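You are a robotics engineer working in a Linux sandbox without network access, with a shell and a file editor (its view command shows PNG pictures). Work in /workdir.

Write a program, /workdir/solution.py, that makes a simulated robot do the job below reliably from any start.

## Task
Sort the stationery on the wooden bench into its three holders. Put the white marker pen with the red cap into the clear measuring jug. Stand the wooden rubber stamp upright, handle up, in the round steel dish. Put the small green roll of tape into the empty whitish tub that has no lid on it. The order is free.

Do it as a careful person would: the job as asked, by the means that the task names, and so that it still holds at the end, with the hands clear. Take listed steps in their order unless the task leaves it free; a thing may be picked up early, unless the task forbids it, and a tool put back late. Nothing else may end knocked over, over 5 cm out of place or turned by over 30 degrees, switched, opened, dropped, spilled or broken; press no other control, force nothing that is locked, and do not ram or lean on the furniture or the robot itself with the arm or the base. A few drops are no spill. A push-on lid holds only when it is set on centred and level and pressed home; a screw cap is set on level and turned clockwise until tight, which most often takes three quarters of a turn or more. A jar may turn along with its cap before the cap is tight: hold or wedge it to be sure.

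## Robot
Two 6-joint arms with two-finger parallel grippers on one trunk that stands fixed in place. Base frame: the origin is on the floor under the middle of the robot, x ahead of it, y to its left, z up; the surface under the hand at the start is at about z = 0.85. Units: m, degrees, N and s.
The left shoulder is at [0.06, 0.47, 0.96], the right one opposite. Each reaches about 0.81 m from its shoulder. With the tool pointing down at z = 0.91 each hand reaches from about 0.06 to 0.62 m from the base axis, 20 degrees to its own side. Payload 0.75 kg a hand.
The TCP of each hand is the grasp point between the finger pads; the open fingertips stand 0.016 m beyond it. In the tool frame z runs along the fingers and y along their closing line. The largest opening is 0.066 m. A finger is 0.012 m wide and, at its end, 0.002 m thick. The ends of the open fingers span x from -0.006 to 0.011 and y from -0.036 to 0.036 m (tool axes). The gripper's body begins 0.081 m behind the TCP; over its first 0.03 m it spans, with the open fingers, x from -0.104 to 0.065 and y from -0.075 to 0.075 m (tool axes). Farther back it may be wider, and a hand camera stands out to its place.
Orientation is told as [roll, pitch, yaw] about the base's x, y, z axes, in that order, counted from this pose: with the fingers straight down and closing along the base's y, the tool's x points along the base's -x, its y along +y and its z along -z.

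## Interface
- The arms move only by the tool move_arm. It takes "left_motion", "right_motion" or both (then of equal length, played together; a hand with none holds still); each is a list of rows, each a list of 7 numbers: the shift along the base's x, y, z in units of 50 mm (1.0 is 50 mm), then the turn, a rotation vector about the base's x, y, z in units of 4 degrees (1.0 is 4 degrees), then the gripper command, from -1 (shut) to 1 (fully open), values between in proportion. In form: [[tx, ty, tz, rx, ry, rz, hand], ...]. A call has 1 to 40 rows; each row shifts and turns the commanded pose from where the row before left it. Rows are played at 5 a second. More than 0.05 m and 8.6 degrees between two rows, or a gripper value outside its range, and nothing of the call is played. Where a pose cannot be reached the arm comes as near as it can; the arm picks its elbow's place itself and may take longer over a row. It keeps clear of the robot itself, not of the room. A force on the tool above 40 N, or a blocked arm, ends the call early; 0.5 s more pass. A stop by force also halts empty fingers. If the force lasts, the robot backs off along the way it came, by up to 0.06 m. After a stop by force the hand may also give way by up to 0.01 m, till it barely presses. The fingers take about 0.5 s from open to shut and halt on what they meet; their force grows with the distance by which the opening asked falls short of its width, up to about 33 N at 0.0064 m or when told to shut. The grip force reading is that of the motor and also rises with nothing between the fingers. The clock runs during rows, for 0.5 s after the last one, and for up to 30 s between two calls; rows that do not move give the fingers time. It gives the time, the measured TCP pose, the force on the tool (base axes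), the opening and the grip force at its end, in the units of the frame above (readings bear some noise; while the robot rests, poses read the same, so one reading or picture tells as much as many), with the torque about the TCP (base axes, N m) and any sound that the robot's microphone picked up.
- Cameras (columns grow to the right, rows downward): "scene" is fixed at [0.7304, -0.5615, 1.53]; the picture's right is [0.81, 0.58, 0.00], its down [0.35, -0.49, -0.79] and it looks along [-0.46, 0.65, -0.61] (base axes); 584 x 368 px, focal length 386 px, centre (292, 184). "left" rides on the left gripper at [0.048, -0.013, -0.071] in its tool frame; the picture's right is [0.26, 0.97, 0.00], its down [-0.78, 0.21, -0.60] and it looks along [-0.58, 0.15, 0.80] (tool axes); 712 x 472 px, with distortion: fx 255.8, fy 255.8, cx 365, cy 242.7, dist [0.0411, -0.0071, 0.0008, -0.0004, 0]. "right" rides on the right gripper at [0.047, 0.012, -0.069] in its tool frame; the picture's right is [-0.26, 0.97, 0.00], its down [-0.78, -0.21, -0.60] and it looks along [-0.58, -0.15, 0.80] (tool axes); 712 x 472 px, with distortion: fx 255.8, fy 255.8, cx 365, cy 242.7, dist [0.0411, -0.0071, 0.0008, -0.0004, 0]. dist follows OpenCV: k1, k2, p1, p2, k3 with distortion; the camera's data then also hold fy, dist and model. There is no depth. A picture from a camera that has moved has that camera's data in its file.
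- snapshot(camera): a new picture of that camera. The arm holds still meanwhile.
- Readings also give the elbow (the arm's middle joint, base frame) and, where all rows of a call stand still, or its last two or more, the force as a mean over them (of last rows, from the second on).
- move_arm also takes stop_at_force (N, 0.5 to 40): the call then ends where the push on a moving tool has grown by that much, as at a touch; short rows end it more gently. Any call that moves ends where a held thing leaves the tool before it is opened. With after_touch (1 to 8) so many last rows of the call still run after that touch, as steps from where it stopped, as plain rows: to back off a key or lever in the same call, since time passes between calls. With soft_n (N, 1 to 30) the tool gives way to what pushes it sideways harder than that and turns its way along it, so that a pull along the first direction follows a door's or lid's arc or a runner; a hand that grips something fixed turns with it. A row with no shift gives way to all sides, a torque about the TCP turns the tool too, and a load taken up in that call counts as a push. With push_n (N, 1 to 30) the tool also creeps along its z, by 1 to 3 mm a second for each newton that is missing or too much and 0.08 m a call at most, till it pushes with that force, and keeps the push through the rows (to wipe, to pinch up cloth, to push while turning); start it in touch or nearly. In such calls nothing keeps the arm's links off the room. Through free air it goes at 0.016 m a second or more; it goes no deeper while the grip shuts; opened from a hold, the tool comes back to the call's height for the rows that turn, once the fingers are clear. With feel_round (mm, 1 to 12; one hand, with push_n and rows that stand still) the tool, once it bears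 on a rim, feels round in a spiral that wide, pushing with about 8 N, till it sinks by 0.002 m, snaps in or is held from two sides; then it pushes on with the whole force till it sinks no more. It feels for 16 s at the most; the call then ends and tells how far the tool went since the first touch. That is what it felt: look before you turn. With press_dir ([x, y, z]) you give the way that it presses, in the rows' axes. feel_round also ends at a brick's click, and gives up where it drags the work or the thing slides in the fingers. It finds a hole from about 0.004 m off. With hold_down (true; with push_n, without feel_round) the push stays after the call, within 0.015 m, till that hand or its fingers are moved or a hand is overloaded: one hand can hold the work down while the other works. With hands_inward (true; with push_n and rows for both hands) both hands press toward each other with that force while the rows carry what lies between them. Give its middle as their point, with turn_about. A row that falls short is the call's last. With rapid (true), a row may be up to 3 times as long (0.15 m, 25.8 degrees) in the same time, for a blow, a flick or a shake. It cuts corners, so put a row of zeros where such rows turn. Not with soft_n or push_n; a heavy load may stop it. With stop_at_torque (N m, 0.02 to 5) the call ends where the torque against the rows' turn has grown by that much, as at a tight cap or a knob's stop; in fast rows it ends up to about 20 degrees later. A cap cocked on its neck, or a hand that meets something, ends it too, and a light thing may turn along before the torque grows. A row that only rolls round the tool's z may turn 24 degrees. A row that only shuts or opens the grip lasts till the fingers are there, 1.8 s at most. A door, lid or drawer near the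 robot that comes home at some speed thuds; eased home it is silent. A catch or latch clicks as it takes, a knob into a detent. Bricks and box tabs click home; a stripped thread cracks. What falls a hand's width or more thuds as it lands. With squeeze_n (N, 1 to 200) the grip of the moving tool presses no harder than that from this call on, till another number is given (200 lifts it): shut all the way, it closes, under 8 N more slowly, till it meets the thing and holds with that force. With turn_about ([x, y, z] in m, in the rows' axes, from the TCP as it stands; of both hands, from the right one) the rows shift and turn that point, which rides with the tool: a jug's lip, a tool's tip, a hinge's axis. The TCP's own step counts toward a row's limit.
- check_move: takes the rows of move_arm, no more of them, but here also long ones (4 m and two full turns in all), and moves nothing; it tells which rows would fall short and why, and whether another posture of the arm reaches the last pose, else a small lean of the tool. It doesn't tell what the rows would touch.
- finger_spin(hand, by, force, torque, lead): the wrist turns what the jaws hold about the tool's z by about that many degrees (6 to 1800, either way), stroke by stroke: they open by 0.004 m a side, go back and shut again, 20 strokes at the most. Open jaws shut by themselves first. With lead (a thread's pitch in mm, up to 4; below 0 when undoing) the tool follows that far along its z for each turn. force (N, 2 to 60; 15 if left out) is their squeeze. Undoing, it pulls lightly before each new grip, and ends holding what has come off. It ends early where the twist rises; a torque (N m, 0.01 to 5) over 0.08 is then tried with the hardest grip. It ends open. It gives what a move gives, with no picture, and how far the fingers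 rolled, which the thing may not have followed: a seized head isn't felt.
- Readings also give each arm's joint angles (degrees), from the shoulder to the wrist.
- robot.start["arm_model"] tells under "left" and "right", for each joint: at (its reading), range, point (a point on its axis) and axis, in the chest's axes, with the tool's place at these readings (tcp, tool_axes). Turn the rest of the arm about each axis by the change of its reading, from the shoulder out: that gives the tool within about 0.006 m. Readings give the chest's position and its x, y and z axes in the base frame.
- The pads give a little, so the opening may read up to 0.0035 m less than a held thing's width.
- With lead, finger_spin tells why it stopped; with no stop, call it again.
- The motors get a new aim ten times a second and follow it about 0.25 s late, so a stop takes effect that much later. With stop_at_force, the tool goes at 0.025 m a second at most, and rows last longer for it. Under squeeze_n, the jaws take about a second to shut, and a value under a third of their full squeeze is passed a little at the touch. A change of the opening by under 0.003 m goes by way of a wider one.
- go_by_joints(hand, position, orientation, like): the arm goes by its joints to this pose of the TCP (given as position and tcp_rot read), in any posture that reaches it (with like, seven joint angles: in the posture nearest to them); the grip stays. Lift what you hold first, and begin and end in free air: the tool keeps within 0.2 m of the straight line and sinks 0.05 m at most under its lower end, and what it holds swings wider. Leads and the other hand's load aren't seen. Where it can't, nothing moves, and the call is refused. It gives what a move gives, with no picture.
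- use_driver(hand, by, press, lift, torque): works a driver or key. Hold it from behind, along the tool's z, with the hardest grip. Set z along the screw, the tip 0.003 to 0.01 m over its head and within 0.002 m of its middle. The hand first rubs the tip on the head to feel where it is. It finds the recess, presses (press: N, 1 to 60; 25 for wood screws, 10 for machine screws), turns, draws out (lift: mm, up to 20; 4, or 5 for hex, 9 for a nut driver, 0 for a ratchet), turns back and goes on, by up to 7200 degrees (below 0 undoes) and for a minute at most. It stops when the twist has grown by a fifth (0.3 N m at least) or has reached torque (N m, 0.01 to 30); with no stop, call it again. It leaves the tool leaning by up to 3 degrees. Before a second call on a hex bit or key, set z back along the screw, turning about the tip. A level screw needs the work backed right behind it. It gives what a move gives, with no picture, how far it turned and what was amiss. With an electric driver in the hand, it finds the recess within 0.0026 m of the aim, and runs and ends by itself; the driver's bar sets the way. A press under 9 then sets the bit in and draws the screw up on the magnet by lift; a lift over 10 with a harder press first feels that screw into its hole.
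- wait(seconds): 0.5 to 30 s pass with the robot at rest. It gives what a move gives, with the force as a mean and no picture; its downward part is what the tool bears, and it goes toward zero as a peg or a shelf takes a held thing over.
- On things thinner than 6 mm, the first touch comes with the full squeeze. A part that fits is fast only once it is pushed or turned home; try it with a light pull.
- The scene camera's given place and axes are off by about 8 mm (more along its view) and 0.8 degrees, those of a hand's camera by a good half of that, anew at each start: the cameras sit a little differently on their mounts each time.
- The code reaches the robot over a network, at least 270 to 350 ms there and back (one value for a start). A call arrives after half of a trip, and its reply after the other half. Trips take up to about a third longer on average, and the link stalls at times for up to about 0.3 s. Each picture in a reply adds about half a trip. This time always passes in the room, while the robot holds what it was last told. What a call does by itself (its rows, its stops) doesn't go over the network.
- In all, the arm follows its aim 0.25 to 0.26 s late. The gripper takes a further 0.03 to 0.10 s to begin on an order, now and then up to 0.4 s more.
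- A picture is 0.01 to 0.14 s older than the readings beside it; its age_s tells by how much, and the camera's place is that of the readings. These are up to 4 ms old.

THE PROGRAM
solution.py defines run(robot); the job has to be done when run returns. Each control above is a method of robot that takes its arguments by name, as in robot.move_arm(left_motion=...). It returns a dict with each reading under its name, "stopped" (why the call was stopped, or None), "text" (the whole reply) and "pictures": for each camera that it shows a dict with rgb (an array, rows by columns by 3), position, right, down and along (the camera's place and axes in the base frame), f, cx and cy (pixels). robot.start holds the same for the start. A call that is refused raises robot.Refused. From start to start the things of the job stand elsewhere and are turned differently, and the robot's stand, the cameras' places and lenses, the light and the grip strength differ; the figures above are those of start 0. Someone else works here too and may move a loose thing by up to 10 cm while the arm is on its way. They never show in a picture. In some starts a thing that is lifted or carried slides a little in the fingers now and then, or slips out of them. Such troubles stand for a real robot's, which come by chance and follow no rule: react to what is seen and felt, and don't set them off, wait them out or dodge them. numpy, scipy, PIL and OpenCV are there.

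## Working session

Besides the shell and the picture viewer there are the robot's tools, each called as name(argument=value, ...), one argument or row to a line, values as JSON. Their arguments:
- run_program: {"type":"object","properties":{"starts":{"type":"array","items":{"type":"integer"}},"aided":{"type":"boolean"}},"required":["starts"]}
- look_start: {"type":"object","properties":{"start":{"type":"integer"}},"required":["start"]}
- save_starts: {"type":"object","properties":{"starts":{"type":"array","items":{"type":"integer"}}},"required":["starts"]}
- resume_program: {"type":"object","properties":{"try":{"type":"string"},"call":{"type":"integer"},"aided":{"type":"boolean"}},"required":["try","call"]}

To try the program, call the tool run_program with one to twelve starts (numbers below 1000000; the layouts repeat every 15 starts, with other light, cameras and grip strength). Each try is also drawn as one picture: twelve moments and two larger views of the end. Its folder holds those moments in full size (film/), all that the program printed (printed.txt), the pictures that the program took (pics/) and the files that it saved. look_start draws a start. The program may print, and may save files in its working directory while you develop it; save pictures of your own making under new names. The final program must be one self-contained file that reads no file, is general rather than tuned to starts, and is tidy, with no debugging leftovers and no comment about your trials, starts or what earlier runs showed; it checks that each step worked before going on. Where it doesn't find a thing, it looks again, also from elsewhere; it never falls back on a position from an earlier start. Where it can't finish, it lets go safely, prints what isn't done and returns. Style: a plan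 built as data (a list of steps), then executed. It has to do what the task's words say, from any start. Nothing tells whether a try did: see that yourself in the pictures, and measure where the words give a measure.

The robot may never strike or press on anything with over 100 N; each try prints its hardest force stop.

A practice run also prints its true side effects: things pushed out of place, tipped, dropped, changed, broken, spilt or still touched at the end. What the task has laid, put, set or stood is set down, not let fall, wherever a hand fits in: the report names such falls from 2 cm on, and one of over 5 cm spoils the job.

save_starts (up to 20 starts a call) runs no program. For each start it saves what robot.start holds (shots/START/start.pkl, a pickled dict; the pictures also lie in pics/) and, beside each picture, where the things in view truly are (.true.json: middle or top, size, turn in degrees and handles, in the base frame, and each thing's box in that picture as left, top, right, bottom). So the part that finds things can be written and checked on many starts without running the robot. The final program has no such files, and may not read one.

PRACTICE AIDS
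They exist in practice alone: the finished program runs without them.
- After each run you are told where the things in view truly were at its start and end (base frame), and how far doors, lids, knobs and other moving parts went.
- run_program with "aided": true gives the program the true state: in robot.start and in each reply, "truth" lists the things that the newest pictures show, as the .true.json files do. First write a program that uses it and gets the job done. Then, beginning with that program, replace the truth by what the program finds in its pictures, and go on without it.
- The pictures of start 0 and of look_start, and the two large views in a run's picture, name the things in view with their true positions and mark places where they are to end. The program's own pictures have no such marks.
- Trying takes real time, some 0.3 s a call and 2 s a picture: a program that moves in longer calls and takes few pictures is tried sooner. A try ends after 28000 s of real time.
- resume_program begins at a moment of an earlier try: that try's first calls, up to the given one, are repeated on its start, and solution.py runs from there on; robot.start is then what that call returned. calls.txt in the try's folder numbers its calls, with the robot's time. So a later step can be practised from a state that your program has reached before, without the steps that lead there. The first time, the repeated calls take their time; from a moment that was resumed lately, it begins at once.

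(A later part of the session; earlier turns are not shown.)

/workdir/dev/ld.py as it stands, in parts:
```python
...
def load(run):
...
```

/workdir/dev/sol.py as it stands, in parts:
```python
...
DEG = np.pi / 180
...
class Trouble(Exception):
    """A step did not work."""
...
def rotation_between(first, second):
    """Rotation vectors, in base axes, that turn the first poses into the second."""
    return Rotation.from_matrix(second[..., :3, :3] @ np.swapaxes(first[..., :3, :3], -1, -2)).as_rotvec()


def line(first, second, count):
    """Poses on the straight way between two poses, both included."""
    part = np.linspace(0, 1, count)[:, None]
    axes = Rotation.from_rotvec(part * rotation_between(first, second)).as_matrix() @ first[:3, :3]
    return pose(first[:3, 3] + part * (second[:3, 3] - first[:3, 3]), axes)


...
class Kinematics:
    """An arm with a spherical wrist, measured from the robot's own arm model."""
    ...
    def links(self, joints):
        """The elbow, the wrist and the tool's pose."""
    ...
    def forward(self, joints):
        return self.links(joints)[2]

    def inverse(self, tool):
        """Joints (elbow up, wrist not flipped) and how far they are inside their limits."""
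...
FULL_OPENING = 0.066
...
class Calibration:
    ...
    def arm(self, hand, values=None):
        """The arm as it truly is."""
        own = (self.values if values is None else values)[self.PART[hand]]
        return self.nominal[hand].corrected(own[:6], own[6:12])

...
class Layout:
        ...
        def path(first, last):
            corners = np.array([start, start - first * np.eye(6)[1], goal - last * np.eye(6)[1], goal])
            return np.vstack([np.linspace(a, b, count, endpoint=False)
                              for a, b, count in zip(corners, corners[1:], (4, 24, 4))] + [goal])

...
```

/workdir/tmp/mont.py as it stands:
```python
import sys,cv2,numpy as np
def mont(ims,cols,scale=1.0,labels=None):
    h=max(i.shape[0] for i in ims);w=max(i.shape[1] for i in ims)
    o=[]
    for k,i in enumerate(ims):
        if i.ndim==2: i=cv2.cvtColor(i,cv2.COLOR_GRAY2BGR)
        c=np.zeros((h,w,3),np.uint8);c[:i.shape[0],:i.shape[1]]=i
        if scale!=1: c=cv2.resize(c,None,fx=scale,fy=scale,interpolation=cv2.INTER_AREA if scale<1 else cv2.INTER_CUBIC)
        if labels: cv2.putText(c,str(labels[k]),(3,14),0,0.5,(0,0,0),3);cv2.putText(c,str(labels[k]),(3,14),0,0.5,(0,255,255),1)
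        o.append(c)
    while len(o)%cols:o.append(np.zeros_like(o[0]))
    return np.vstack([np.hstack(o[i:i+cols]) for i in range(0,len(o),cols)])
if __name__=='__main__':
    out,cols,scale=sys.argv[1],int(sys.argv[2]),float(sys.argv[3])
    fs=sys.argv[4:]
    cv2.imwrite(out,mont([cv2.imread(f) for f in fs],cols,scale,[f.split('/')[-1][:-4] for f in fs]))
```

```bash
cd /workdir; cat parts/30_find.py parts/40_plan.py
```

```text
# ---------------------------------------------------------------- finding things

def ramp(values, low, high):
    return np.clip((values - low) / (high - low), 0, 1).astype(np.float32)


def tints(rgb):
    """Warmth, greenness and lightness of each pixel, on a logarithmic scale."""
    red, green, blue = np.moveaxis(np.log(cv2.GaussianBlur(rgb.astype(np.float32), (0, 0), 0.7) + 6), -1, 0)
    return np.dstack([red - blue, green - 0.55 * red - 0.45 * blue, (red + green + blue) / 3])


def wood_tint(views):
    """The usual tints of the bench in these pictures of one camera."""
    spots = bench_grid(0.01)[8:55, 25:-25].reshape(-1, 3)
    seen = np.vstack([sample(tints(view.rgb), view.project(spots)) for view in views])
    return np.median(seen[(seen[:, 0] > 0.25) & (seen[:, 2] > 4.3)], axis=0)


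def cover(mask, view, corners):
    """Mark the pixels of a convex solid."""
    if ((corners - view.eye) @ view.frame[:3, 2]).max() > 0:
        cv2.fillConvexPoly(mask, cv2.convexHull(np.round(view.project(corners)).astype(np.int32)), 1)


class Sight:
    """A calibrated picture as layers of the colours that matter, each beside the mask of what is not hidden."""

    def __init__(self, view, wood, robot_parts):
        self.view = view
        hidden = np.zeros(view.rgb.shape[:2], np.uint8)
        for corners in robot_parts:
            cover(hidden, view, corners)
        margin = 5 if view.camera == "scene" else 11
        self.free = 1 - cv2.dilate(hidden, np.ones((margin, margin))).astype(np.float32)
        self.tints = tints(view.rgb) - wood
        self.layers = {}

    def layer(self, colour):
        if colour not in self.layers:
            warmth, greenness, lightness = np.moveaxis(self.tints, -1, 0)
            red, grey = ramp(-greenness, 0.15, 0.4), ramp(-warmth, 0.07, 0.32)
            values = {"red": lambda: red,
                      "green": lambda: ramp(greenness, 0.12, 0.37),
                      "grey": lambda: grey,
                      "white": lambda: grey * ramp(lightness, -0.7, -0.2),
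                      "haze": lambda: ramp(-warmth, -0.1, 0.3),
                      "ochre": lambda: ramp(warmth, 0, 0.4) * (1 - red)}[colour]()
            free = self.free
            if colour == "haze":
                free = free * cv2.erode(np.float32(warmth > -0.42), np.ones((3, 3)))
            self.layers[colour] = np.dstack([values * free, free])
        return self.layers[colour]

    def look_up(self, colour, points):
        return sample(self.layer(colour), self.view.project(points))


def search(cost, middle, spread, rounds, count=160):
    """Cross-entropy search for the values of least cost; returns them and that cost."""
    random = np.random.default_rng(0)
    best, spread = np.array(middle, float), np.diag(spread)
    for _ in range(rounds):
        tries = np.vstack([best, middle + random.normal(size=(count, len(best))) @ spread])
        costs = cost(tries)
        elite = tries[np.argsort(costs)[:count // 8]]
        best, middle = elite[0], elite.mean(0)
        spread = np.linalg.cholesky(0.85 * np.cov(elite.T) + 0.15 * spread.T @ spread + 1e-14 * np.eye(len(best))).T
    return best, costs.min()


def outlines(shape, frame, view):
    """For each piece its colour, points on its outline, and their pixels and outward normals."""
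    hulls = []
    for corners, colour in shape.pieces:
        points = carried(frame, corners)
        pixels = view.project(points)
        order = cv2.convexHull(pixels.astype(np.float32), returnPoints=False)[:, 0]
        edges = pixels[np.roll(order, -1)] - pixels[order]
        hulls.append((colour, points[order], pixels[order], edges, unit(edges[:, ::-1] * [1, -1])))
    for colour, points, pixels, edges, normals in hulls:
        lengths = np.linalg.norm(edges, axis=1)
        depth = np.linalg.norm(points.mean(0) - view.eye)
        count = int(np.clip(lengths.sum() * depth / view.focal / shape.spacing, 8, 100))
        marks = np.interp((np.arange(count) + 0.5) / count * lengths.sum(),
                          np.concatenate([[0], np.cumsum(lengths)]), np.arange(len(lengths) + 1))
        edge, part = marks.astype(int), (marks % 1)[:, None]
        spots = points[edge] * (1 - part) + points[(edge + 1) % len(points)] * part
        beside = pixels[edge] + edges[edge] * part + 1.5 * normals[edge]
        bare = np.ones(count, bool)
        for other_colour, _, others, _, other_normals in hulls:
            if others is not pixels and other_colour == colour:
                bare &= ((beside[:, None] - others) * other_normals).sum(-1).max(1) > 0
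        if bare.any():
            yield colour, spots[bare], normals[edge][bare]


class Contrasts:
    """How well each bit of a shape's outline parts its colour from the rest, also when shifted a little."""

    HALF = 8

    def __init__(self, shape, frame, sights, reach):
        self.pivot = carried(frame, shape.corners).mean(0)
        steps = np.arange(-3 * self.HALF, 3 * self.HALF) + 0.5
        profiles, slopes, weights = [np.zeros((0, 4 * self.HALF + 1))], [np.zeros((0, 6))], [np.zeros(0)]
        self.seen = 0.0
        for sight in sights:
            view = sight.view
            if (abs(view.project(self.pivot) - view.size / 2) > 0.7 * view.size).any():
                continue
            free = []
            for colour, points, normals in outlines(shape, frame, view):
                pixels = view.project(points + np.vstack([np.zeros(3), np.eye(3) * 1e-5])[:, None])
                pull = ((pixels[1:] - pixels[0]) * normals).sum(-1).T / 1e-5
                scale = np.linalg.norm(pull, axis=1)
                step = np.maximum(scale * reach, 2) / self.HALF
                strip = sample(sight.layer(colour), pixels[0][:, None] + (normals * step[:, None])[:, None] * steps[:, None])
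                sums = np.pad(np.cumsum(strip, axis=1), ((0, 0), (1, 0), (0, 0)))
                means = (sums[:, self.HALF:] - sums[:, :-self.HALF]) / self.HALF
                inner, outer = means[:, :-self.HALF], means[:, self.HALF:]
                weight = np.sqrt(scale)
                profiles.append((inner[..., 0] * outer[..., 1] - outer[..., 0] * inner[..., 1]) * weight[:, None])
                slopes.append(np.hstack([np.cross(points - self.pivot, pull), pull]) / step[:, None])
                free.append(inner[:, 2 * self.HALF, 1] * outer[:, 2 * self.HALF, 1])
                weights.append(weight * free[-1])
            self.seen += np.concatenate(free).mean()
        self.profiles, self.slopes = np.vstack(profiles), np.vstack(slopes)
        self.weight = np.concatenate(weights).sum() + 1e-9

    def scores(self, twists):
        at = np.clip(twists @ self.slopes.T + 2 * self.HALF, 0, 4 * self.HALF - 1e-6)
        index = at.astype(int) + np.arange(len(self.slopes)) * self.profiles.shape[1]
        low, high = self.profiles.take(index), self.profiles.take(index + 1)
        return (low + (high - low) * (at % 1)).sum(1) / self.weight

    def moved(self, frame, twist):
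        return pose(self.pivot) @ nudge(twist) @ pose(-self.pivot) @ frame


@dataclass
class Sighting:
    frame: np.ndarray
    score: float    # mean contrast along the outline
    seen: float     # in how many pictures' worth the outline is in view


def fit(shape, frame, sights, freedom, reaches=(0.012, 0.008, 0.004, 0.002)):
    """Move a shape along the given twists (turn and shift, one a row) until its outline fits."""
    for reach in reaches:
        contrasts = Contrasts(shape, frame, sights, reach)
        steps, _ = search(lambda tries: 0.001 * (tries**2).sum(1) - contrasts.scores(tries @ freedom * reach),
                          np.zeros(len(freedom)), np.full(len(freedom), 0.8), rounds=len(freedom) + 1, count=96)
        frame = contrasts.moved(frame, steps @ freedom * reach)
    contrasts = Contrasts(shape, frame, sights, 0.004)
    return Sighting(frame, contrasts.scores(np.zeros((1, 6)))[0], contrasts.seen)


def on_the_level(shape):
    """The twists that are open to a thing that rests on a level surface."""
    return np.eye(6)[[3, 4, 2]] * [[1], [1], [0.01 if shape.is_round else 20]]


def likely_spots(shape, rest, sights, grid, count):
    """Points of the grid round which the shape's first piece stands out: where it is widest, and its foot if tall."""
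    corners, colour = shape.pieces[0]
    corners = carried(rest, corners)
    middle = (corners.max(0) + corners.min(0)) / 2 * [1, 1, 0]
    widths = np.linalg.norm((corners - middle)[:, :2], axis=1)
    sections = [(corners[widths > 0.995 * widths.max(), 2].max(), np.ptp(corners[:, :2], axis=0).min() / 2, widths.max())]
    if np.ptp(corners[:, 2]) > 0.08:
        sections.append((0, widths.min(), widths.min()))
    step, band = grid[1, 0, 0] - grid[0, 0, 0], 0.011
    stands_out = np.inf
    for height, inner, outer in sections:
        seen = sum(sight.look_up(colour, grid + UP * height) for sight in sights)
        cells = int((outer + band) / step)
        radius = np.hypot(*np.mgrid[-cells:cells + 1, -cells:cells + 1]) * step
        inside, outside = (cv2.filter2D(seen, -1, (ring / ring.sum()).astype(np.float32)) for ring in
                           ((radius > inner - band) & (radius <= inner), (radius > outer) & (radius <= outer + band)))
        contrast = inside[..., 0] / (inside[..., 1] + 1e-3) - outside[..., 0] / (outside[..., 1] + 1e-3)
        stands_out = np.minimum(stands_out, contrast * np.minimum(inside[..., 1], outside[..., 1]).clip(0) ** 0.7)
    peaks = stands_out == ndimage.maximum_filter(stands_out, int(0.04 / step))
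    return grid[peaks][np.argsort(-stands_out[peaks])[:count]], middle


def best_turned(shape, rest, spot, sights):
    """The shape at rest, turned about its first piece so that the others stand out best."""
    frames = pose(spot, turn(2, np.arange(60) * 6 * DEG)) @ rest
    agreement = np.zeros(len(frames))
    for corners, colour in shape.pieces[1:]:
        middle, size = corners.mean(0), np.ptp(corners, axis=0)
        cores = [carried(frames, middle + (corners - middle) * np.where(size == size.max(), 0.7, part))
                 for part in (0.6, 1.9)]
        for sight in sights:
            inside, outside = (sight.look_up(colour, points).mean(1) for points in cores)
            agreement += size.max() * (inside[:, 0] * outside[:, 1] - outside[:, 0] * inside[:, 1])
    return frames[np.argmax(agreement)]


def find(shape, sights, grid, rests, count):
    """The best fit of a shape that rests anywhere on the grid."""
    rough = []
    for rest in rests:
        spots, middle = likely_spots(shape, rest, sights, grid, count)
        for spot in spots:
            frame = best_turned(shape, shifted(rest, -middle), spot, sights)
            rough.append(fit(shape, frame, sights, on_the_level(shape), (0.012, 0.006)))
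    rough.sort(key=lambda found: -found.score * min(found.seen, 1))
    return [fit(shape, found.frame, sights, on_the_level(shape), (0.008, 0.004, 0.002)) for found in rough[:3]]


# ---------------------------------------------------------------- planning grasps and releases

@dataclass(eq=False)
class Hold:
    """One way to grip a thing, from any side of its axis."""

    grip: np.ndarray    # the tool's pose in the thing's frame
    width: float        # between the shut fingers
    wide: float         # opening on the way to the thing
    loose: float        # opening that lets it go
    cost: float = 0.0

    @cached_property
    def grips(self):
        return pose(axes=turn(2, np.arange(24) * 15 * DEG)) @ self.grip


def gripping(point, tilt, depth):
    """The tool, tilted from above about its closing line, with this point so far beyond its TCP."""
    return pose(point, turn(1, tilt * DEG) @ TOOL_DOWN) @ pose((0, 0, -depth))


HOLDS = {
    MARKER: [Hold(pose(axes=turn(0, end)) @ gripping((0, 0, 0.042), tilt, 0.0105), 0.018, 0.05, 0.03)
             for end in (0, np.pi) for tilt in (-75, -65, -55, 55, 65, 75)],
    STAMP: [Hold(gripping((0, 0, 0.065), tilt, 0.003), 0.03, 0.064, 0.052)
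            for tilt in (-65, -55, -45, -30, -15, 0, 15, 30)],
    TAPE: [Hold(gripping((0, side * 0.0243, 0.012), tilt, 0.0105), 0.0135, 0.036, 0.023, abs(tilt) / 40)
           for side in (-1, 1) for tilt in (-30, -15, 0, 15)]
          + [Hold(pose((0, 0, 0.0095), turn(0, 90 * DEG)) @ gripping((0, 0, 0.02), 0, 0.003), 0.019, 0.05, 0.029)],
}


@dataclass
class Berth:
    """Where a thing is to be set down."""

    floor: np.ndarray   # the middle of it
    rim: float          # height of what the thing has to be lifted over
    settled: float      # height of the thing's middle once it has come to rest
    lean: float = 0.0   # how far the tool may lean, if the thing may arrive in any attitude
    axes: np.ndarray = None    # else the thing's axes, but for a turn about the vertical


@dataclass
class Release:
    way: np.ndarray     # tool poses, from where the thing is let go up to clear of the rim
    cost: float
    values: np.ndarray


def crowding(clearance):
    """The cost of the points' clearances (last axis); it rises steeply toward a touch."""
    short = (np.maximum(0.01 - clearance, 0) / 0.004) ** 2
    return short.max(-1) + 0.01 * short.sum(-1) + BARRED * (clearance.min(-1) < 0.002)


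def strain(room):
    """The cost of joints that near their limits."""
    return (np.maximum(0.12 - room, 0) / 0.08) ** 2 + BARRED * (room < 0)


class Layout:
    """Where the things stand, and the moves that keep clear of them."""

    HOVER = 0.07

    def __init__(self):
        self.frames = {}

    def room(self, points, reach=0.03):
        """Distances of points from the nearest thing, up to reach."""
        room = np.full(points.shape[:-1], reach)
        for shape, frame in self.frames.items():
            corners = carried(frame, shape.corners)
            low, high = corners.min(0) - reach, corners.max(0) + reach
            near = points[..., 2] < high[2]
            for axis in (0, 1):
                near &= (points[..., axis] > low[axis]) & (points[..., axis] < high[axis])
            if near.any():
                room[near] = np.minimum(room[near], shape.distance((points[near] - frame[:3, 3]) @ frame[:3, :3]))
        return room

    def clearance(self, arm, joints, opening):
        """Clearances of points all over an arm; its body also keeps above the tools lying on the bench."""
        elbow, wrist, tool = arm.links(joints)
        tips = carried(tool, fingers(opening))
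        body = carried(tool, HAND_POINTS)
        limb = elbow[..., None, :] + np.linspace(0, 1, 12)[:, None] * (wrist - elbow)[..., None, :]
        upper_arm = np.linalg.norm(body[..., ::8, :2] - arm.shoulder[:2], axis=-1) - 0.085
        return np.concatenate([
            np.minimum(self.room(tips), 4 * (tips[..., 2] - BENCH_Z) + 0.008),
            np.minimum(self.room(body, 0.035) - 0.005, (body[..., 2] - BENCH_Z - 0.01) / 3),
            np.minimum(self.room(limb, 0.08), limb[..., 2] - BENCH_Z) - ARM_RADIUS, upper_arm], -1)

    def hover(self, grasp):
        return grasp @ pose((0, 0, -self.HOVER))

    def grasp_costs(self, arm, grasps, opening):
        """What it costs to come down to each of these tool poses and to lift from it."""
        joints, room = arm.inverse(np.stack([grasps, grasps @ pose((0, 0, -0.03)), self.hover(grasps),
                                             shifted(grasps, UP * 0.05)]))
        costs = strain(room.min(0)) + 0.1 * (joints[0, :, 3]**2 + 0.3 * joints[0, :, 5]**2)
        costs += BARRED * ((abs(joints - joints[0]).max((0, 2)) > 40 * DEG) | (grasps[:, 2, 2] > -0.3))
        able = costs < BARRED
        if able.any():
            costs[able] += crowding(np.hstack(self.clearance(arm, joints[:, able], opening)))
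        return costs

    def release(self, arm, shape, held, opening, berth, near=None):
        """The best way to bring a held thing down into a berth, searched afresh or near earlier values."""
        corners, grip = shape.corners - shape.middle, np.linalg.inv(held @ pose(shape.middle))
        axes = TOOL_DOWN @ held[:3, :3] if berth.axes is None else berth.axes
        across = unit(np.cross(berth.floor - arm.shoulder, UP))
        stations = np.array([0, 0.25, 0.5, 0.75, 1])[:, None, None]

        def ways(tries):
            """A try: shift on the floor, drop, lean, turn about the vertical, and further lean on the way up."""
            drop, turned = abs(tries[:, 2]), turn(2, tries[:, 5])
            leaning = Rotation.from_rotvec(tries[:, 3:6] * [berth.lean, berth.lean, 0]).as_matrix() @ axes
            height = drop - (leaning[:, 2] @ corners.T).min(1)
            low = pose(berth.floor, turned) @ pose(np.column_stack([tries[:, :2], height]), leaning)
            rise = np.maximum(berth.rim + 0.025 - drop, 0.03)[:, None] * UP
            bow = Rotation.from_rotvec((stations**2 * tries[:, 6:] * across).reshape(-1, 3)).as_matrix()
            return pose(low[:, :3, 3] + stations * rise, bow.reshape(5, -1, 3, 3) @ low[:, :3, :3]), height

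        def cost(tries):
            frames, height = ways(tries)
            tools = frames @ grip
            joints, room = arm.inverse(tools)
            fall = np.maximum(height - berth.settled, 0)
            costs = (strain(room.min(0)) + 0.05 * (joints[0, :, 3]**2 + 0.3 * joints[0, :, 5]**2)
                     + BARRED * (abs(np.diff(joints, axis=0)).max((0, 2)) > 25 * DEG)
                     + (fall / 0.014)**2 + BARRED * (fall > 0.042) + (tries[:, 2] / 0.02)**2
                     + 0.1 * (tries[:, 3:5]**2).sum(1) + ((tries[:, :2] / 0.03)**2).sum(1)**2 + 3 * tries[:, 6]**2)
            able = costs < max(BARRED, np.quantile(costs, 0.3))
            passing = np.concatenate([carried(tools[1:4, able], fingers(opening)[::2]),
                                      carried(frames[1:4, able], corners[::3])], -2)
            crowded = crowding(np.hstack([self.clearance(arm, joints[0, able], opening), *self.room(passing),
                                          self.room(carried(frames[0, able], corners)) + 0.001]))
            costs[able] += crowded + (crowded > BARRED) * 1000 * abs(0.04 - fall[able])
            return np.where(able, costs, costs + 10 * BARRED)

        if near is None:
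            tries = np.random.default_rng(0).uniform(-1, 1, (1200, 7)) * [0.02, 0.02, 0.04, 1, 1, np.pi, 0.25]
            tries[:, 6] += 0.25
            near = tries[np.argmin(cost(tries))]
        values, least = search(cost, near, [0.006, 0.006, 0.007, 0.3, 0.3, 0.3, 0.1], rounds=18, count=80)
        return Release(ways(values[None])[0][:, 0] @ grip, least, values)

    def route(self, arm, start, goal, opening, load):
        """Joints on a way between two postures, raised at the shoulder as far as the things below demand."""
        def path(first, last):
            corners = np.array([start, start - first * np.eye(6)[1], goal - last * np.eye(6)[1], goal])
            return np.vstack([np.linspace(a, b, count, endpoint=False)
                              for a, b, count in zip(corners, corners[1:], (4, 24, 4))] + [goal])

        def cost(joints):
            tools = arm.forward(joints)
            low = carried(tools, np.vstack([fingers(opening)[::4], load]))
            clearance = np.hstack([self.clearance(arm, joints, opening), self.room(low), low[..., 2] - BENCH_Z - 0.035])
            steps = np.linalg.norm(np.gradient(tools[:, :3, 3], axis=0), axis=1) + 0.1 * abs(np.gradient(joints, axis=0)).max(1)
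            short = np.maximum(0.025 - clearance.min(1), 0)
            return steps @ (1 + (short / 0.004)**2 + BARRED * (short > 0.02)) + BARRED * (joints[:, 1].min() < arm.limits[1, 0])

        rises = np.array([0, 7, 15, 25, 38]) * DEG
        return min((path(first, last) for first in rises for last in rises), key=cost)
```

```bash
cd /workdir; cat parts/50_arm.py dev/rec.py dev/build.py dev/ld.py dev/x3.py dev/sv.py tmp/p1.py tmp/t1.py
```

```text
# ---------------------------------------------------------------- moving the arms

class Arm:
    """Moves one arm through true joint angles, making up for its offsets and its friction."""

    def __init__(self, robot, hand, calibration):
        self.robot, self.hand, self.calibration = robot, hand, calibration
        self.kinematics = calibration.kinematics[hand]
        self.grip = 1.0
        self.take(robot.start)
        self.command = self.read.copy()

    def take(self, reply):
        self.read = np.array(reply[self.hand + "_joint angles"])[Kinematics.MOVING] * DEG
        self.opening = reply[self.hand + "_gripper_width"]

    @property
    def joints(self):
        return self.read + self.calibration.offsets(self.hand)

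    @property
    def tool(self):
        return self.kinematics.forward(self.joints)

    def slack(self, joints):
        """How far friction leaves each reading above its command: after turning up, and after turning down."""
        reach = np.hypot(*(self.kinematics.links(joints)[1] - self.kinematics.shoulder)[:2])
        return (np.array([-0.15, 0.3, 0.0, -0.2, -0.25, -0.2]) * DEG,
                np.array([0.15, 0.5 + 4.4 * reach, 0.3 + 1.3 * reach, 0.2, 0.25, 0.2]) * DEG)

    def play(self, commands, **options):
        """Command these joint angles, one row each; returns why the robot stopped, if it did."""
        poses = self.kinematics.forward(np.vstack([self.command, commands]))
        steps = np.hstack([np.diff(poses[:, :3, 3], axis=0) / 0.05,
                           rotation_between(poses[:-1], poses[1:]) / (4 * DEG)])
        rows = []
        for step in steps:
            parts = int(max(np.linalg.norm(step[:3]) / 0.95, np.linalg.norm(step[3:]) / 2.1)) + 1
            rows += [[*(step / parts).tolist(), self.grip]] * parts
        for first in range(0, len(rows), 40):
            reply = self.robot.move_arm(**{self.hand + "_motion": rows[first:first + 40]}, **options)
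            self.take(reply)
            if reply["stopped"]:
                self.command = self.read.copy()
                return reply["stopped"]
        self.command = commands[-1]
        return None

    def glide(self, path, speed):
        """Follow a path of true joint angles at about this speed, easing in and out."""
        path = np.vstack([self.joints, path]) - self.calibration.offsets(self.hand)
        poses = self.kinematics.forward(path)
        lengths = np.maximum(np.linalg.norm(np.diff(poses[:, :3, 3], axis=0), axis=1),
                             0.2 * abs(np.diff(path, axis=0)).max(1))
        way = np.concatenate([[0], np.cumsum(lengths + 1e-9)])
        count = int(5 * way[-1] / speed) + 3
        pace = np.minimum(np.minimum(np.arange(1, count + 1), np.arange(count, 0, -1) - 0.5), 3)
        marks = way[-1] * np.cumsum(pace) / pace.sum()
        aims = np.column_stack([np.interp(marks, way, column) for column in path.T])
        commands, command = [], self.command
        for before, aim in zip(np.vstack([path[0], aims]), aims):
            high, low = aim - np.array(self.slack(aim))
            command = np.where(aim > before + 1e-4, high, np.where(aim < before - 1e-4, low, command))
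            command = np.clip(command, low, high)
            commands.append(command)
        stopped = self.play(np.array(commands))
        high, low = self.read - np.array(self.slack(self.read))
        last = aims[-1] - np.vstack([path[0], aims])[-4]
        went = self.read - path[0]
        self.command = np.where((last > 1e-3) & (went > 0.003), high,
                                np.where((last < -1e-3) & (went < -0.003), low, np.clip(self.command, low, high)))
        return stopped

    def set_opening(self, opening, **options):
        self.grip = float(np.clip(2 * opening / FULL_OPENING - 1, -1, 1))
        return self.play(np.array([self.command] * 4), **options)


import pickle as _pk, time as _tm
LOG=[];NOTES=[]
class Rec:
    def __init__(s,r): s._r=r;s.start=r.start;s.Refused=r.Refused;LOG.append(('start',{},r.start))
    def __getattr__(s,n):
        def f(**k):
            o=getattr(s._r,n)(**k);LOG.append((n,k,{a:b for a,b in o.items() if a!='text' or o.get('stopped')}));return o
        return f
def dump(): _pk.dump((LOG,NOTES),open('log.pkl','wb'))
import glob,sys
src=''.join(open(f).read() for f in sorted(glob.glob('/workdir/parts/*.py')))
open('/workdir/dev/sol.py','w').write(src)
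if len(sys.argv)>1:
    tail='' if sys.argv[1]=='clean' else open('/workdir/dev/rec.py').read()+open(sys.argv[1]).read()
    open('/workdir/solution.py','w').write(src+tail)
import sys,pickle;sys.path.insert(0,'/workdir/dev');sys.path.insert(0,'/workdir/tmp')
from sol import *
from mont import mont
np.set_printoptions(suppress=True,precision=3,linewidth=200)
import os
def load(run):
    LOG,NOTES=pickle.load(open(run+'/log.pkl','rb'))
    st=LOG[0][2];cal=Calibration(st)
    V=[]
    for n in NOTES:
        if n[0]=='view':
            v=View.__new__(View);v.__dict__.update({k:n[2][k] for k in('camera','rgb','size','focal','centre','lens','given','frame')})
            v.tag=n[1];v.arms=n[3];v.truth=n[4];V.append(v)
    vals=[n[1] for n in NOTES if n[0]=='cal' and len(n[1])==42]
    if vals: cal.values=vals[-1]
    elif os.path.exists(run+'/cal42.npy'): cal.values=np.load(run+'/cal42.npy')
    else:
        for v in V[:13]: cal.add(v)
        print('recal',run,cal.solve());np.save(run+'/cal42.npy',cal.values)
    for v in V: cal.place(v)
    return LOG,NOTES,cal,V
def save(im,f='/workdir/tmp/m.png'): cv2.imwrite(f,np.ascontiguousarray(im[...,::-1]) if im.ndim==3 else im)
def draw(im,uv,col=(0,255,255),closed=False,s=1,o=(0,0)):
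    cv2.polylines(im,[np.round(((uv-o+.5)*s-.5)*8).astype(np.int32)],closed,col,1,cv2.LINE_AA,3)
NAMES={'marker pen':MARKER,'sample jug':JUG,'tested stamp':STAMP,'parts dish':DISH,'insulating tape':TAPE,'returns tub':TUB}
def truths(tr):
    out={}
    for t in tr or []:
        sh=NAMES.get(t['name'])
        if sh is None: continue
        c=np.array(t.get('centre',t.get('top')));yaw=t['yaw']*DEG;c[2]=BENCH_Z
        T=pose(c,turn(2,yaw))
        if sh is JUG: T=T@pose([-.016,0,0])
        out[sh]=T@sh.rests[0]
    return out
def sights(cal,V,allV=None,extra=[]):
    allV=allV or V
    W={c:wood_tint([v for v in allV if v.camera==c and v.tag in('scene','survey')]) for c in cal.PART}
    return [Sight(v,W[v.camera],extra+[p for h,(q,o) in v.arms.items() for p in robot_parts(cal.arm(h),q,o,h==v.camera)]) for v in V]
def overlay(s,items,mask=True):
    im=s.view.rgb.copy()
    if mask: im[...,2]=np.where(s.free>0,im[...,2],140)
    for sh,T in items:
        for c,p,n in outlines(sh,T,s.view):
            for u in s.view.project(p): cv2.circle(im,tuple(np.round(u*8).astype(int)),6,(0,255,255),-1,cv2.LINE_AA,3)
    return im
SV={'left':[],'right':[]}
exec(open('/workdir/dev/sv.py').read())
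def run(robot):
    robot=Rec(robot)
    try: go(robot)
    finally: dump()
def go(robot):
    cal=Calibration({h:Kinematics(robot.start,h) for h in SV});A={h:Arm(robot,h,cal) for h in SV}
    def mv(a,T,straight=False,speed=.18):
        q,room=a.kinematics.inverse(line(a.tool,T,12) if straight else T)
        if np.min(room)<0: print('unreach',np.round(T[:3,3],2));return False
        q0=a.read.copy();s=a.glide(q if straight else np.linspace(a.joints,q,12),speed)
        if s: print(s)
        NOTES.append(('mv',a.hand,q0,a.command.copy(),a.read.copy(),straight,1000*(a.tool-T)[:3,3]));return True
    def snap(c,tag,add=False):
        v=View(robot.snapshot(camera=c)['pictures'][c],c,*((A[c].read,A[c].opening) if c in A else ()))
        if add: cal.add(v)
        NOTES.append(('view',tag,v.__dict__,{h:(A[h].read,A[h].opening) for h in A},LOG[-1][2].get('truth')));VS.append(v);return v
    VS=[]
    park={h:pose([.36,.48*s,1.22],tool_axes(-70*s*DEG,55*DEG,180*DEG)) for h,s in(('left',1),('right',-1))}
    for h in A: mv(A[h],park[h])
    snap('scene','scene',True)
    for h in A:
        for x,y,z,hd,ln,ro in SV[h]:
            mv(A[h],pose([x,y,z],tool_axes(hd*DEG,ln*DEG,ro*DEG)));snap(h,'survey',True)
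        mv(A[h],park[h])
    print(round(cal.solve(),2),len(cal.ties),[cal.tied_pictures(c) for c in cal.PART])
    for c in('scene','left','right'): snap(c,'watch')
    for v in VS: cal.place(v)
    NOTES.append(('cal',cal.values))
SV={'left':[(0.45,0.5,1.16,30,40,165),(0.4,0.25,1.2,15,40,165),(0.3,0.05,1.12,-105,10,90),(0.45,0.45,1.16,-75,40,150),(0.5,0.4,1.2,-45,30,180),(0.4,0.65,1.24,-30,40,-150)],
'right':[(0.5,-0.15,1.2,15,40,165),(0.4,-0.2,1.24,-15,40,-165),(0.35,-0.45,1.16,75,20,30),(0.35,-0.25,1.16,-45,40,150),(0.55,-0.35,1.16,75,40,-120),(0.35,-0.05,1.2,60,40,-150)]}
import sys,time,json,glob;sys.path.insert(0,'/workdir/dev')
from ld import *
def lay(i):
    st=pickle.load(open(f'/workdir/shots/{i}/start.pkl','rb'));tr={}
    for f in glob.glob(f'/workdir/shots/{i}/**/*.true.json',recursive=True):
        j=json.load(open(f));tr.update(truths(j if isinstance(j,list) else j.get('things',j.get('truth'))))
    return st,tr
ALL=os.environ.get("ALL");ONLY=os.environ.get("ONLY")
B={TAPE:(TUB,.1,35*DEG,.0095),STAMP:(DISH,.042,0,.039),MARKER:(JUG,.145,55*DEG,.052)}
if __name__=='__main__':
  print(len(HAND_POINTS))
  for i in map(int,sys.argv[1:]):
    st,tr=lay(i);cal=Calibration(st)
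    for sh,(ho,rim,tilt,sett) in B.items():
        if ONLY and sh.name!=ONLY: continue
        if sh not in tr or ho not in tr: print(i,sh.name,'missing');continue
        t=time.time();L=Layout();L.frames=dict(tr);L2=Layout();L2.frames={k:v for k,v in tr.items() if k is not sh};res=[]
        berth=Berth(tr[ho][:3,3]+UP*.003,rim,sett,tilt,np.eye(3) if sh is STAMP else None)
        for h in HANDS:
            arm=cal.arm(h)
            for k,hold in enumerate(HOLDS[sh]):
                c=L.grasp_costs(arm,tr[sh]@hold.grips,hold.wide);j=c.argmin()
                if c[j]>=BARRED: continue
                r=L2.release(arm,sh,np.linalg.inv(hold.grips[j]),hold.loose,berth)
                q=arm.inverse(r.way[0])[0];F=r.way[0]@np.linalg.inv(hold.grips[j]);P=carried(F,sh.corners)
                res.append((c[j]+r.cost+hold.cost,f'{h} k{k} pick {c[j]:.1f} rel {r.cost:.1f} clr {1000*L2.clearance(arm,q,hold.loose).min():.1f}/{1000*L2.room(P).min():.1f} drop {1000*abs(r.values[2]):.0f} fall {1000*((P[:,2].max()+P[:,2].min())/2-.853-sett):.0f} tilt {np.degrees(np.arccos(min(1,abs(F[2,2])))):.0f} bow {r.values[6]/DEG:.0f} room {arm.inverse(r.way)[1].min():.2f} lean {np.degrees(np.arccos(-r.way[0][2,2])):.0f}'))
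        res.sort();ALL and [print("    ",r[1]) for r in res];print(i,sh.name,len([r for r in res if r[0]<BARRED]),'/',len(res),res[0][1] if res else None,f't {time.time()-t:.1f}',flush=True)
import sys,time;sys.path.insert(0,'/workdir/dev')
from ld import *
for run in sys.argv[1:]:
    LOG,NOTES,cal,V=load(run)
    S=sights(cal,V[:13]);tr=truths(LOG[0][2]['truth']);tr2={}
    for v in V: tr2.update(truths(v.truth))
    print(run[9:]);items=[]
    for sh in SHAPES:
        t=time.time();F=sorted(find(sh,sights(cal,V[:13],extra=[carried(items[0][1],TUB.corners)]) if sh is JUG else S,bench_grid(.004),sh.rests[:1],6),key=lambda f:-f.score);f=F[0];items.append((sh,f.frame))
        T=tr.get(sh,tr2.get(sh))
        e=(f.frame-T)[:2,3]*1000; dy=rotation_between(T,f.frame)[2]/DEG
        oth=[round(g.score,2) for g in F[1:] if np.linalg.norm((g.frame-f.frame)[:2,3])>.01]
        print(f'  {sh.name:7s} err {e[0]:6.1f} {e[1]:6.1f} yaw {0 if sh.is_round else dy:5.0f} score {f.score:.2f} seen {f.seen:.1f} others {[float(o) for o in oth]} t {time.time()-t:.1f}', 'MOVED' if sh in tr2 and np.abs(tr2[sh]-T).max()>.003 else '')
save(mont([overlay(s,items) for s in S[:12]],3,0.9))
```

View /workdir/start0/pics/000_scene.png

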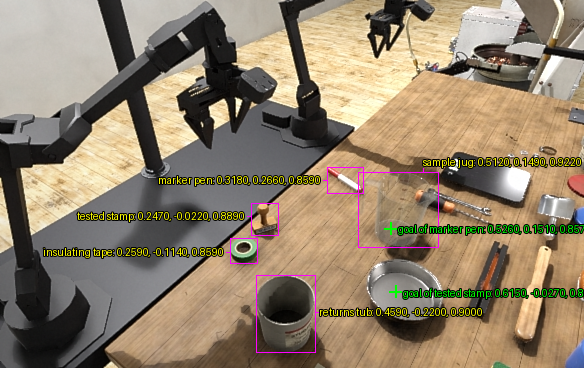

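```bash
cd /workdir; ls runs/006_start0 runs/006_start0/* | head -50; cat runs/006_start0/calls.txt | head -8 | cut -c1-300; export OMP_NUM_THREADS=1 OPENBLAS_NUM_THREADS=1; python3 - <<'E'
import sys;sys.path.insert(0,'dev')
from ld import *
LOG,NOTES,cal,V=load('runs/006_start0')
for t in LOG[0][2]['truth']: print({k:v for k,v in t.items() if k not in('box',)})
print({k:(v if k not in('truth','pictures') else '..') for k,v in LOG[1][2].items()})
E
```

```text
runs/006_start0/cal42.npy
runs/006_start0/calls.txt
runs/006_start0/film.png
runs/006_start0/log.pkl
runs/006_start0/printed.txt
runs/006_start0/solution.py

runs/006_start0:
cal42.npy
calls.txt
film
film.png
log.pkl
pics
printed.txt
solution.py

runs/006_start0/film:
00_0s.png
01_10s.png
02_20s.png
03_26s.png
04_35s.png
05_40s.png
06_60s.png
07_65s.png
08_70s.png
09_81s.png
10_91s.png
11_92s.png

runs/006_start0/pics:
000_left.json
000_left.png
000_right.json
000_right.png
000_scene.json
000_scene.png
004_scene.json
004_scene.png
008_left.json
008_left.png
011_left.json
011_left.png
014_left.json
014_left.png
016_left.json
016_left.png
019_left.json
019_left.png
1 4.7 s move_arm
2 9.9 s move_arm
3 10.3 s snapshot
4 19.7 s move_arm
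5 22.5 s move_arm
6 22.9 s snapshot
7 26.2 s move_arm
8 26.6 s snapshot
{'name': 'marker pen', 'centre': [0.318, 0.266, 0.859], 'size': [0.135, 0.02, 0.018], 'yaw': 164.0, 'tilt': 0, 'foot_top_z': [0.85, 0.868]}
{'name': 'sample jug', 'centre': [0.512, 0.149, 0.922], 'size': [0.173, 0.12, 0.145], 'yaw': -172.0, 'tilt': 0, 'foot_top_z': [0.85, 0.995], 'handles': [[0.432, 0.137, 0.93]]}
{'name': 'tested stamp', 'centre': [0.247, -0.022, 0.889], 'size': [0.062, 0.03, 0.078], 'yaw': 58.0, 'tilt': 0, 'foot_top_z': [0.85, 0.928]}
{'name': 'parts dish', 'top': [0.615, -0.027, 0.864], 'size': [0.094, 0.094], 'yaw': 169.0}
{'name': 'insulating tape', 'centre': [0.259, -0.114, 0.859], 'size': [0.062, 0.062, 0.019], 'yaw': -106.0, 'tilt': 0, 'foot_top_z': [0.85, 0.869]}
{'name': 'returns tub', 'centre': [0.459, -0.22, 0.9], 'size': [0.106, 0.103, 0.1], 'yaw': 97.0, 'tilt': 0, 'foot_top_z': [0.85, 0.95]}
{'name': 'parts scale tare button', 'centre': [0.564, 0.455, 0.869], 'handles': [[0.564, 0.455, 0.871]], 'moves': 'slides', 'axis': [0.0, 0.0, -1.0], 'now': -0.0, 'shut_open': [0.0, 0.002]}
{'stopped': None, 'time': 4.7, 'left_position': [0.3574, 0.4796, 1.223], 'left_tcp_rot': [-0.5, 53.7, 109.7], 'left_contact_force': [0.1, 0.1, 5.3], 'left_moment': [0.04, 0.26, -0.32], 'left_gripper_width': 0.0661, 'left_grasp_force': 0.1, 'left_joint angles': [-33.6, -11.3, 0.0, 86.7, 56.2, 109.2, 93.9], 'left_elbow': [0.06, 0.47, 1.266], 'right_position': [0.2593, -0.13, 1.1814], 'right_tcp_rot': [-0.6, 0.3, 0.0], 'right_contact_force': [2.4, 4.4, 3.1], 'right_moment': [-0.09, -0.01, 0.0], 'right_gripper_width': 0.0661, 'right_grasp_force': 0.0, 'right_joint angles': [59.6, 14.9, 0.0, 45.9, 0.0, 119.9, 59.6], 'right_elbow': [0.1278, -0.354, 1.235], "left joints allow a turn about the tool's z of":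 [270.0, -80.0], 'chest position': [-0.0, -0.0, 0.9599], 'chest axes': [[1.0, 0.0, 0.0], [0.0, 1.0, 0.0], [0.0, 0.0, 1.0]], 'truth': '..', 'pictures': '..'}
```

```bash
cd /workdir; cat > parts/50_arm.py <<'E'


# ---------------------------------------------------------------- moving the arms

class Arm:
    """Moves one arm through its joint angles, making up for the friction in them."""

    def __init__(self, robot, hand, calibration):
        self.robot, self.hand, self.calibration = robot, hand, calibration
        self.nominal = calibration.nominal[hand]
        self.grip = 1.0
        self.take(robot.start)
        self.command = self.joints

    def take(self, reply):
        self.joints = np.array(reply[self.hand + "_joint angles"])[Kinematics.MOVING] * DEG
        self.opening = reply[self.hand + "_gripper_width"]

    @property
    def kinematics(self):
        return self.calibration.arm(self.hand)

    @property
    def tool(self):
        return self.kinematics.forward(self.joints)

    def slack(self, joints):
        """How far friction leaves each reading above its command: after turning up, and after turning down."""
        reach = np.hypot(*(self.nominal.links(joints)[1] - self.nominal.shoulder)[:2])
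        return np.array([[-0.15, 0.3, 0.0, -0.2, -0.25, -0.2],
                         [0.15, 0.5 + 4.4 * reach, 0.3 + 1.3 * reach, 0.2, 0.25, 0.2]]) * DEG

    def play(self, commands):
        """Command these joint angles, one row each."""
        poses = self.nominal.forward(np.vstack([self.command, commands]))
        steps = np.hstack([np.diff(poses[:, :3, 3], axis=0) / 0.05,
                           rotation_between(poses[:-1], poses[1:]) / (4 * DEG)])
        rows = []
        for step in steps:
            parts = int(max(np.linalg.norm(step[:3]) / 0.95, np.linalg.norm(step[3:]) / 2.1)) + 1
            rows += [[*(step / parts).tolist(), self.grip]] * parts
        for first in range(0, len(rows), 40):
            reply = self.robot.move_arm(**{self.hand + "_motion": rows[first:first + 40]})
            self.take(reply)
            if reply["stopped"]:
                self.command = self.joints - self.slack(self.joints).mean(0)
                raise Trouble(f"the {self.hand} arm stopped: {reply['stopped']}")
        self.command = commands[-1]

    def glide(self, path, speed):
        """Follow a path of joint angles at about this speed, easing in and out."""
        path = np.vstack([self.joints, path])
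        lengths = np.maximum(np.linalg.norm(np.diff(self.nominal.forward(path)[:, :3, 3], axis=0), axis=1),
                             0.2 * abs(np.diff(path, axis=0)).max(1))
        way = np.concatenate([[0], np.cumsum(lengths + 1e-9)])
        count = int(5 * way[-1] / speed) + 3
        pace = np.minimum(np.minimum(np.arange(1, count + 1), np.arange(count, 0, -1) - 0.5), 3)
        marks = way[-1] * np.concatenate([[0], np.cumsum(pace)]) / pace.sum()
        aims = np.column_stack([np.interp(marks, way, column) for column in path.T])
        commands = [self.command]
        for before, aim in zip(aims, aims[1:]):
            high, low = aim - self.slack(aim)
            commands.append(np.where(aim > before + 1e-4, high,
                                     np.where(aim < before - 1e-4, low, np.clip(commands[-1], low, high))))
        self.play(np.array(commands[1:]))
        high, low = self.joints - self.slack(self.joints)
        last, went = aims[-1] - aims[-4], self.joints - aims[0]
        self.command = np.where((last > 1e-3) & (went > 0.003), high,
                                np.where((last < -1e-3) & (went < -0.003), low, np.clip(self.command, low, high)))

    def follow(self, tools, speed=0.06):
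        """Take the tool through these poses on straight lines."""
        tools = [self.tool, *tools]
        joints, room = self.kinematics.inverse(np.vstack([line(a, b, 7)[1:] for a, b in zip(tools, tools[1:])]))
        if room.min() < -0.06 or abs(np.diff(np.vstack([self.joints, joints]), axis=0)).max() > 30 * DEG:
            raise Trouble(f"the {self.hand} arm cannot follow a straight way")
        self.glide(joints, speed)

    def set_opening(self, opening):
        self.grip = float(np.clip(2 * opening / FULL_OPENING - 1, -1, 1))
        self.play(np.array([self.command] * 3))
E
cat shots/0/pics/000_scene.true.json 2>/dev/null | head -c 1500; ls shots/0 shots/0/pics; cat start0/pics/000_scene.json | head -c 600; cat runs/006_start0/printed.txt | head
```

```text
{"time_s": 0.0, "things": [{"name": "marker pen", "centre": [0.318, 0.266, 0.859], "size": [0.135, 0.02, 0.018], "yaw": 164.0, "tilt": 0, "foot_top_z": [0.85, 0.868], "box": [327, 167, 363, 193]}, {"name": "sample jug", "centre": [0.512, 0.149, 0.922], "size": [0.173, 0.12, 0.145], "yaw": -172.0, "tilt": 0, "foot_top_z": [0.85, 0.995], "handles": [[0.432, 0.137, 0.93]], "box": [358, 172, 438, 247]}, {"name": "tested stamp", "centre": [0.247, -0.022, 0.889], "size": [0.062, 0.03, 0.078], "yaw": 58.0, "tilt": 0, "foot_top_z": [0.85, 0.928], "box": [251, 203, 278, 235]}, {"name": "parts dish", "top": [0.615, -0.027, 0.864], "size": [0.094, 0.094], "yaw": 169.0}, {"name": "insulating tape", "centre": [0.259, -0.114, 0.859], "size": [0.062, 0.062, 0.019], "yaw": -106.0, "tilt": 0, "foot_top_z": [0.85, 0.869], "box": [230, 238, 257, 263]}, {"name": "returns tub", "centre": [0.459, -0.22, 0.9], "size": [0.106, 0.103, 0.1], "yaw": 97.0, "tilt": 0, "foot_top_z": [0.85, 0.95], "box": [256, 275, 315, 352]}, {"name":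 "parts scale tare button", "centre": [0.564, 0.455, 0.869], "handles": [[0.564, 0.455, 0.871]], "moves": "slides", "axis": [0.0, 0.0, -1.0], "now": -0.0, "shut_open": [0.0, 0.002]}]}shots/0:
pics
start.pkl

shots/0/pics:
000_left.json
000_left.png
000_left.true.json
000_right.json
000_right.png
000_right.true.json
000_scene.json
000_scene.png
000_scene.true.json
{"position": [0.7304, -0.5615, 1.53], "right": [0.8149, 0.5796, 0.0], "down": [0.352, -0.495, -0.7944], "along": [-0.4604, 0.6474, -0.6074], "f": 386.2, "cx": 292.0, "cy": 184.0, "age_s": 0.047}0.13 60 [6, 6, 1]
```

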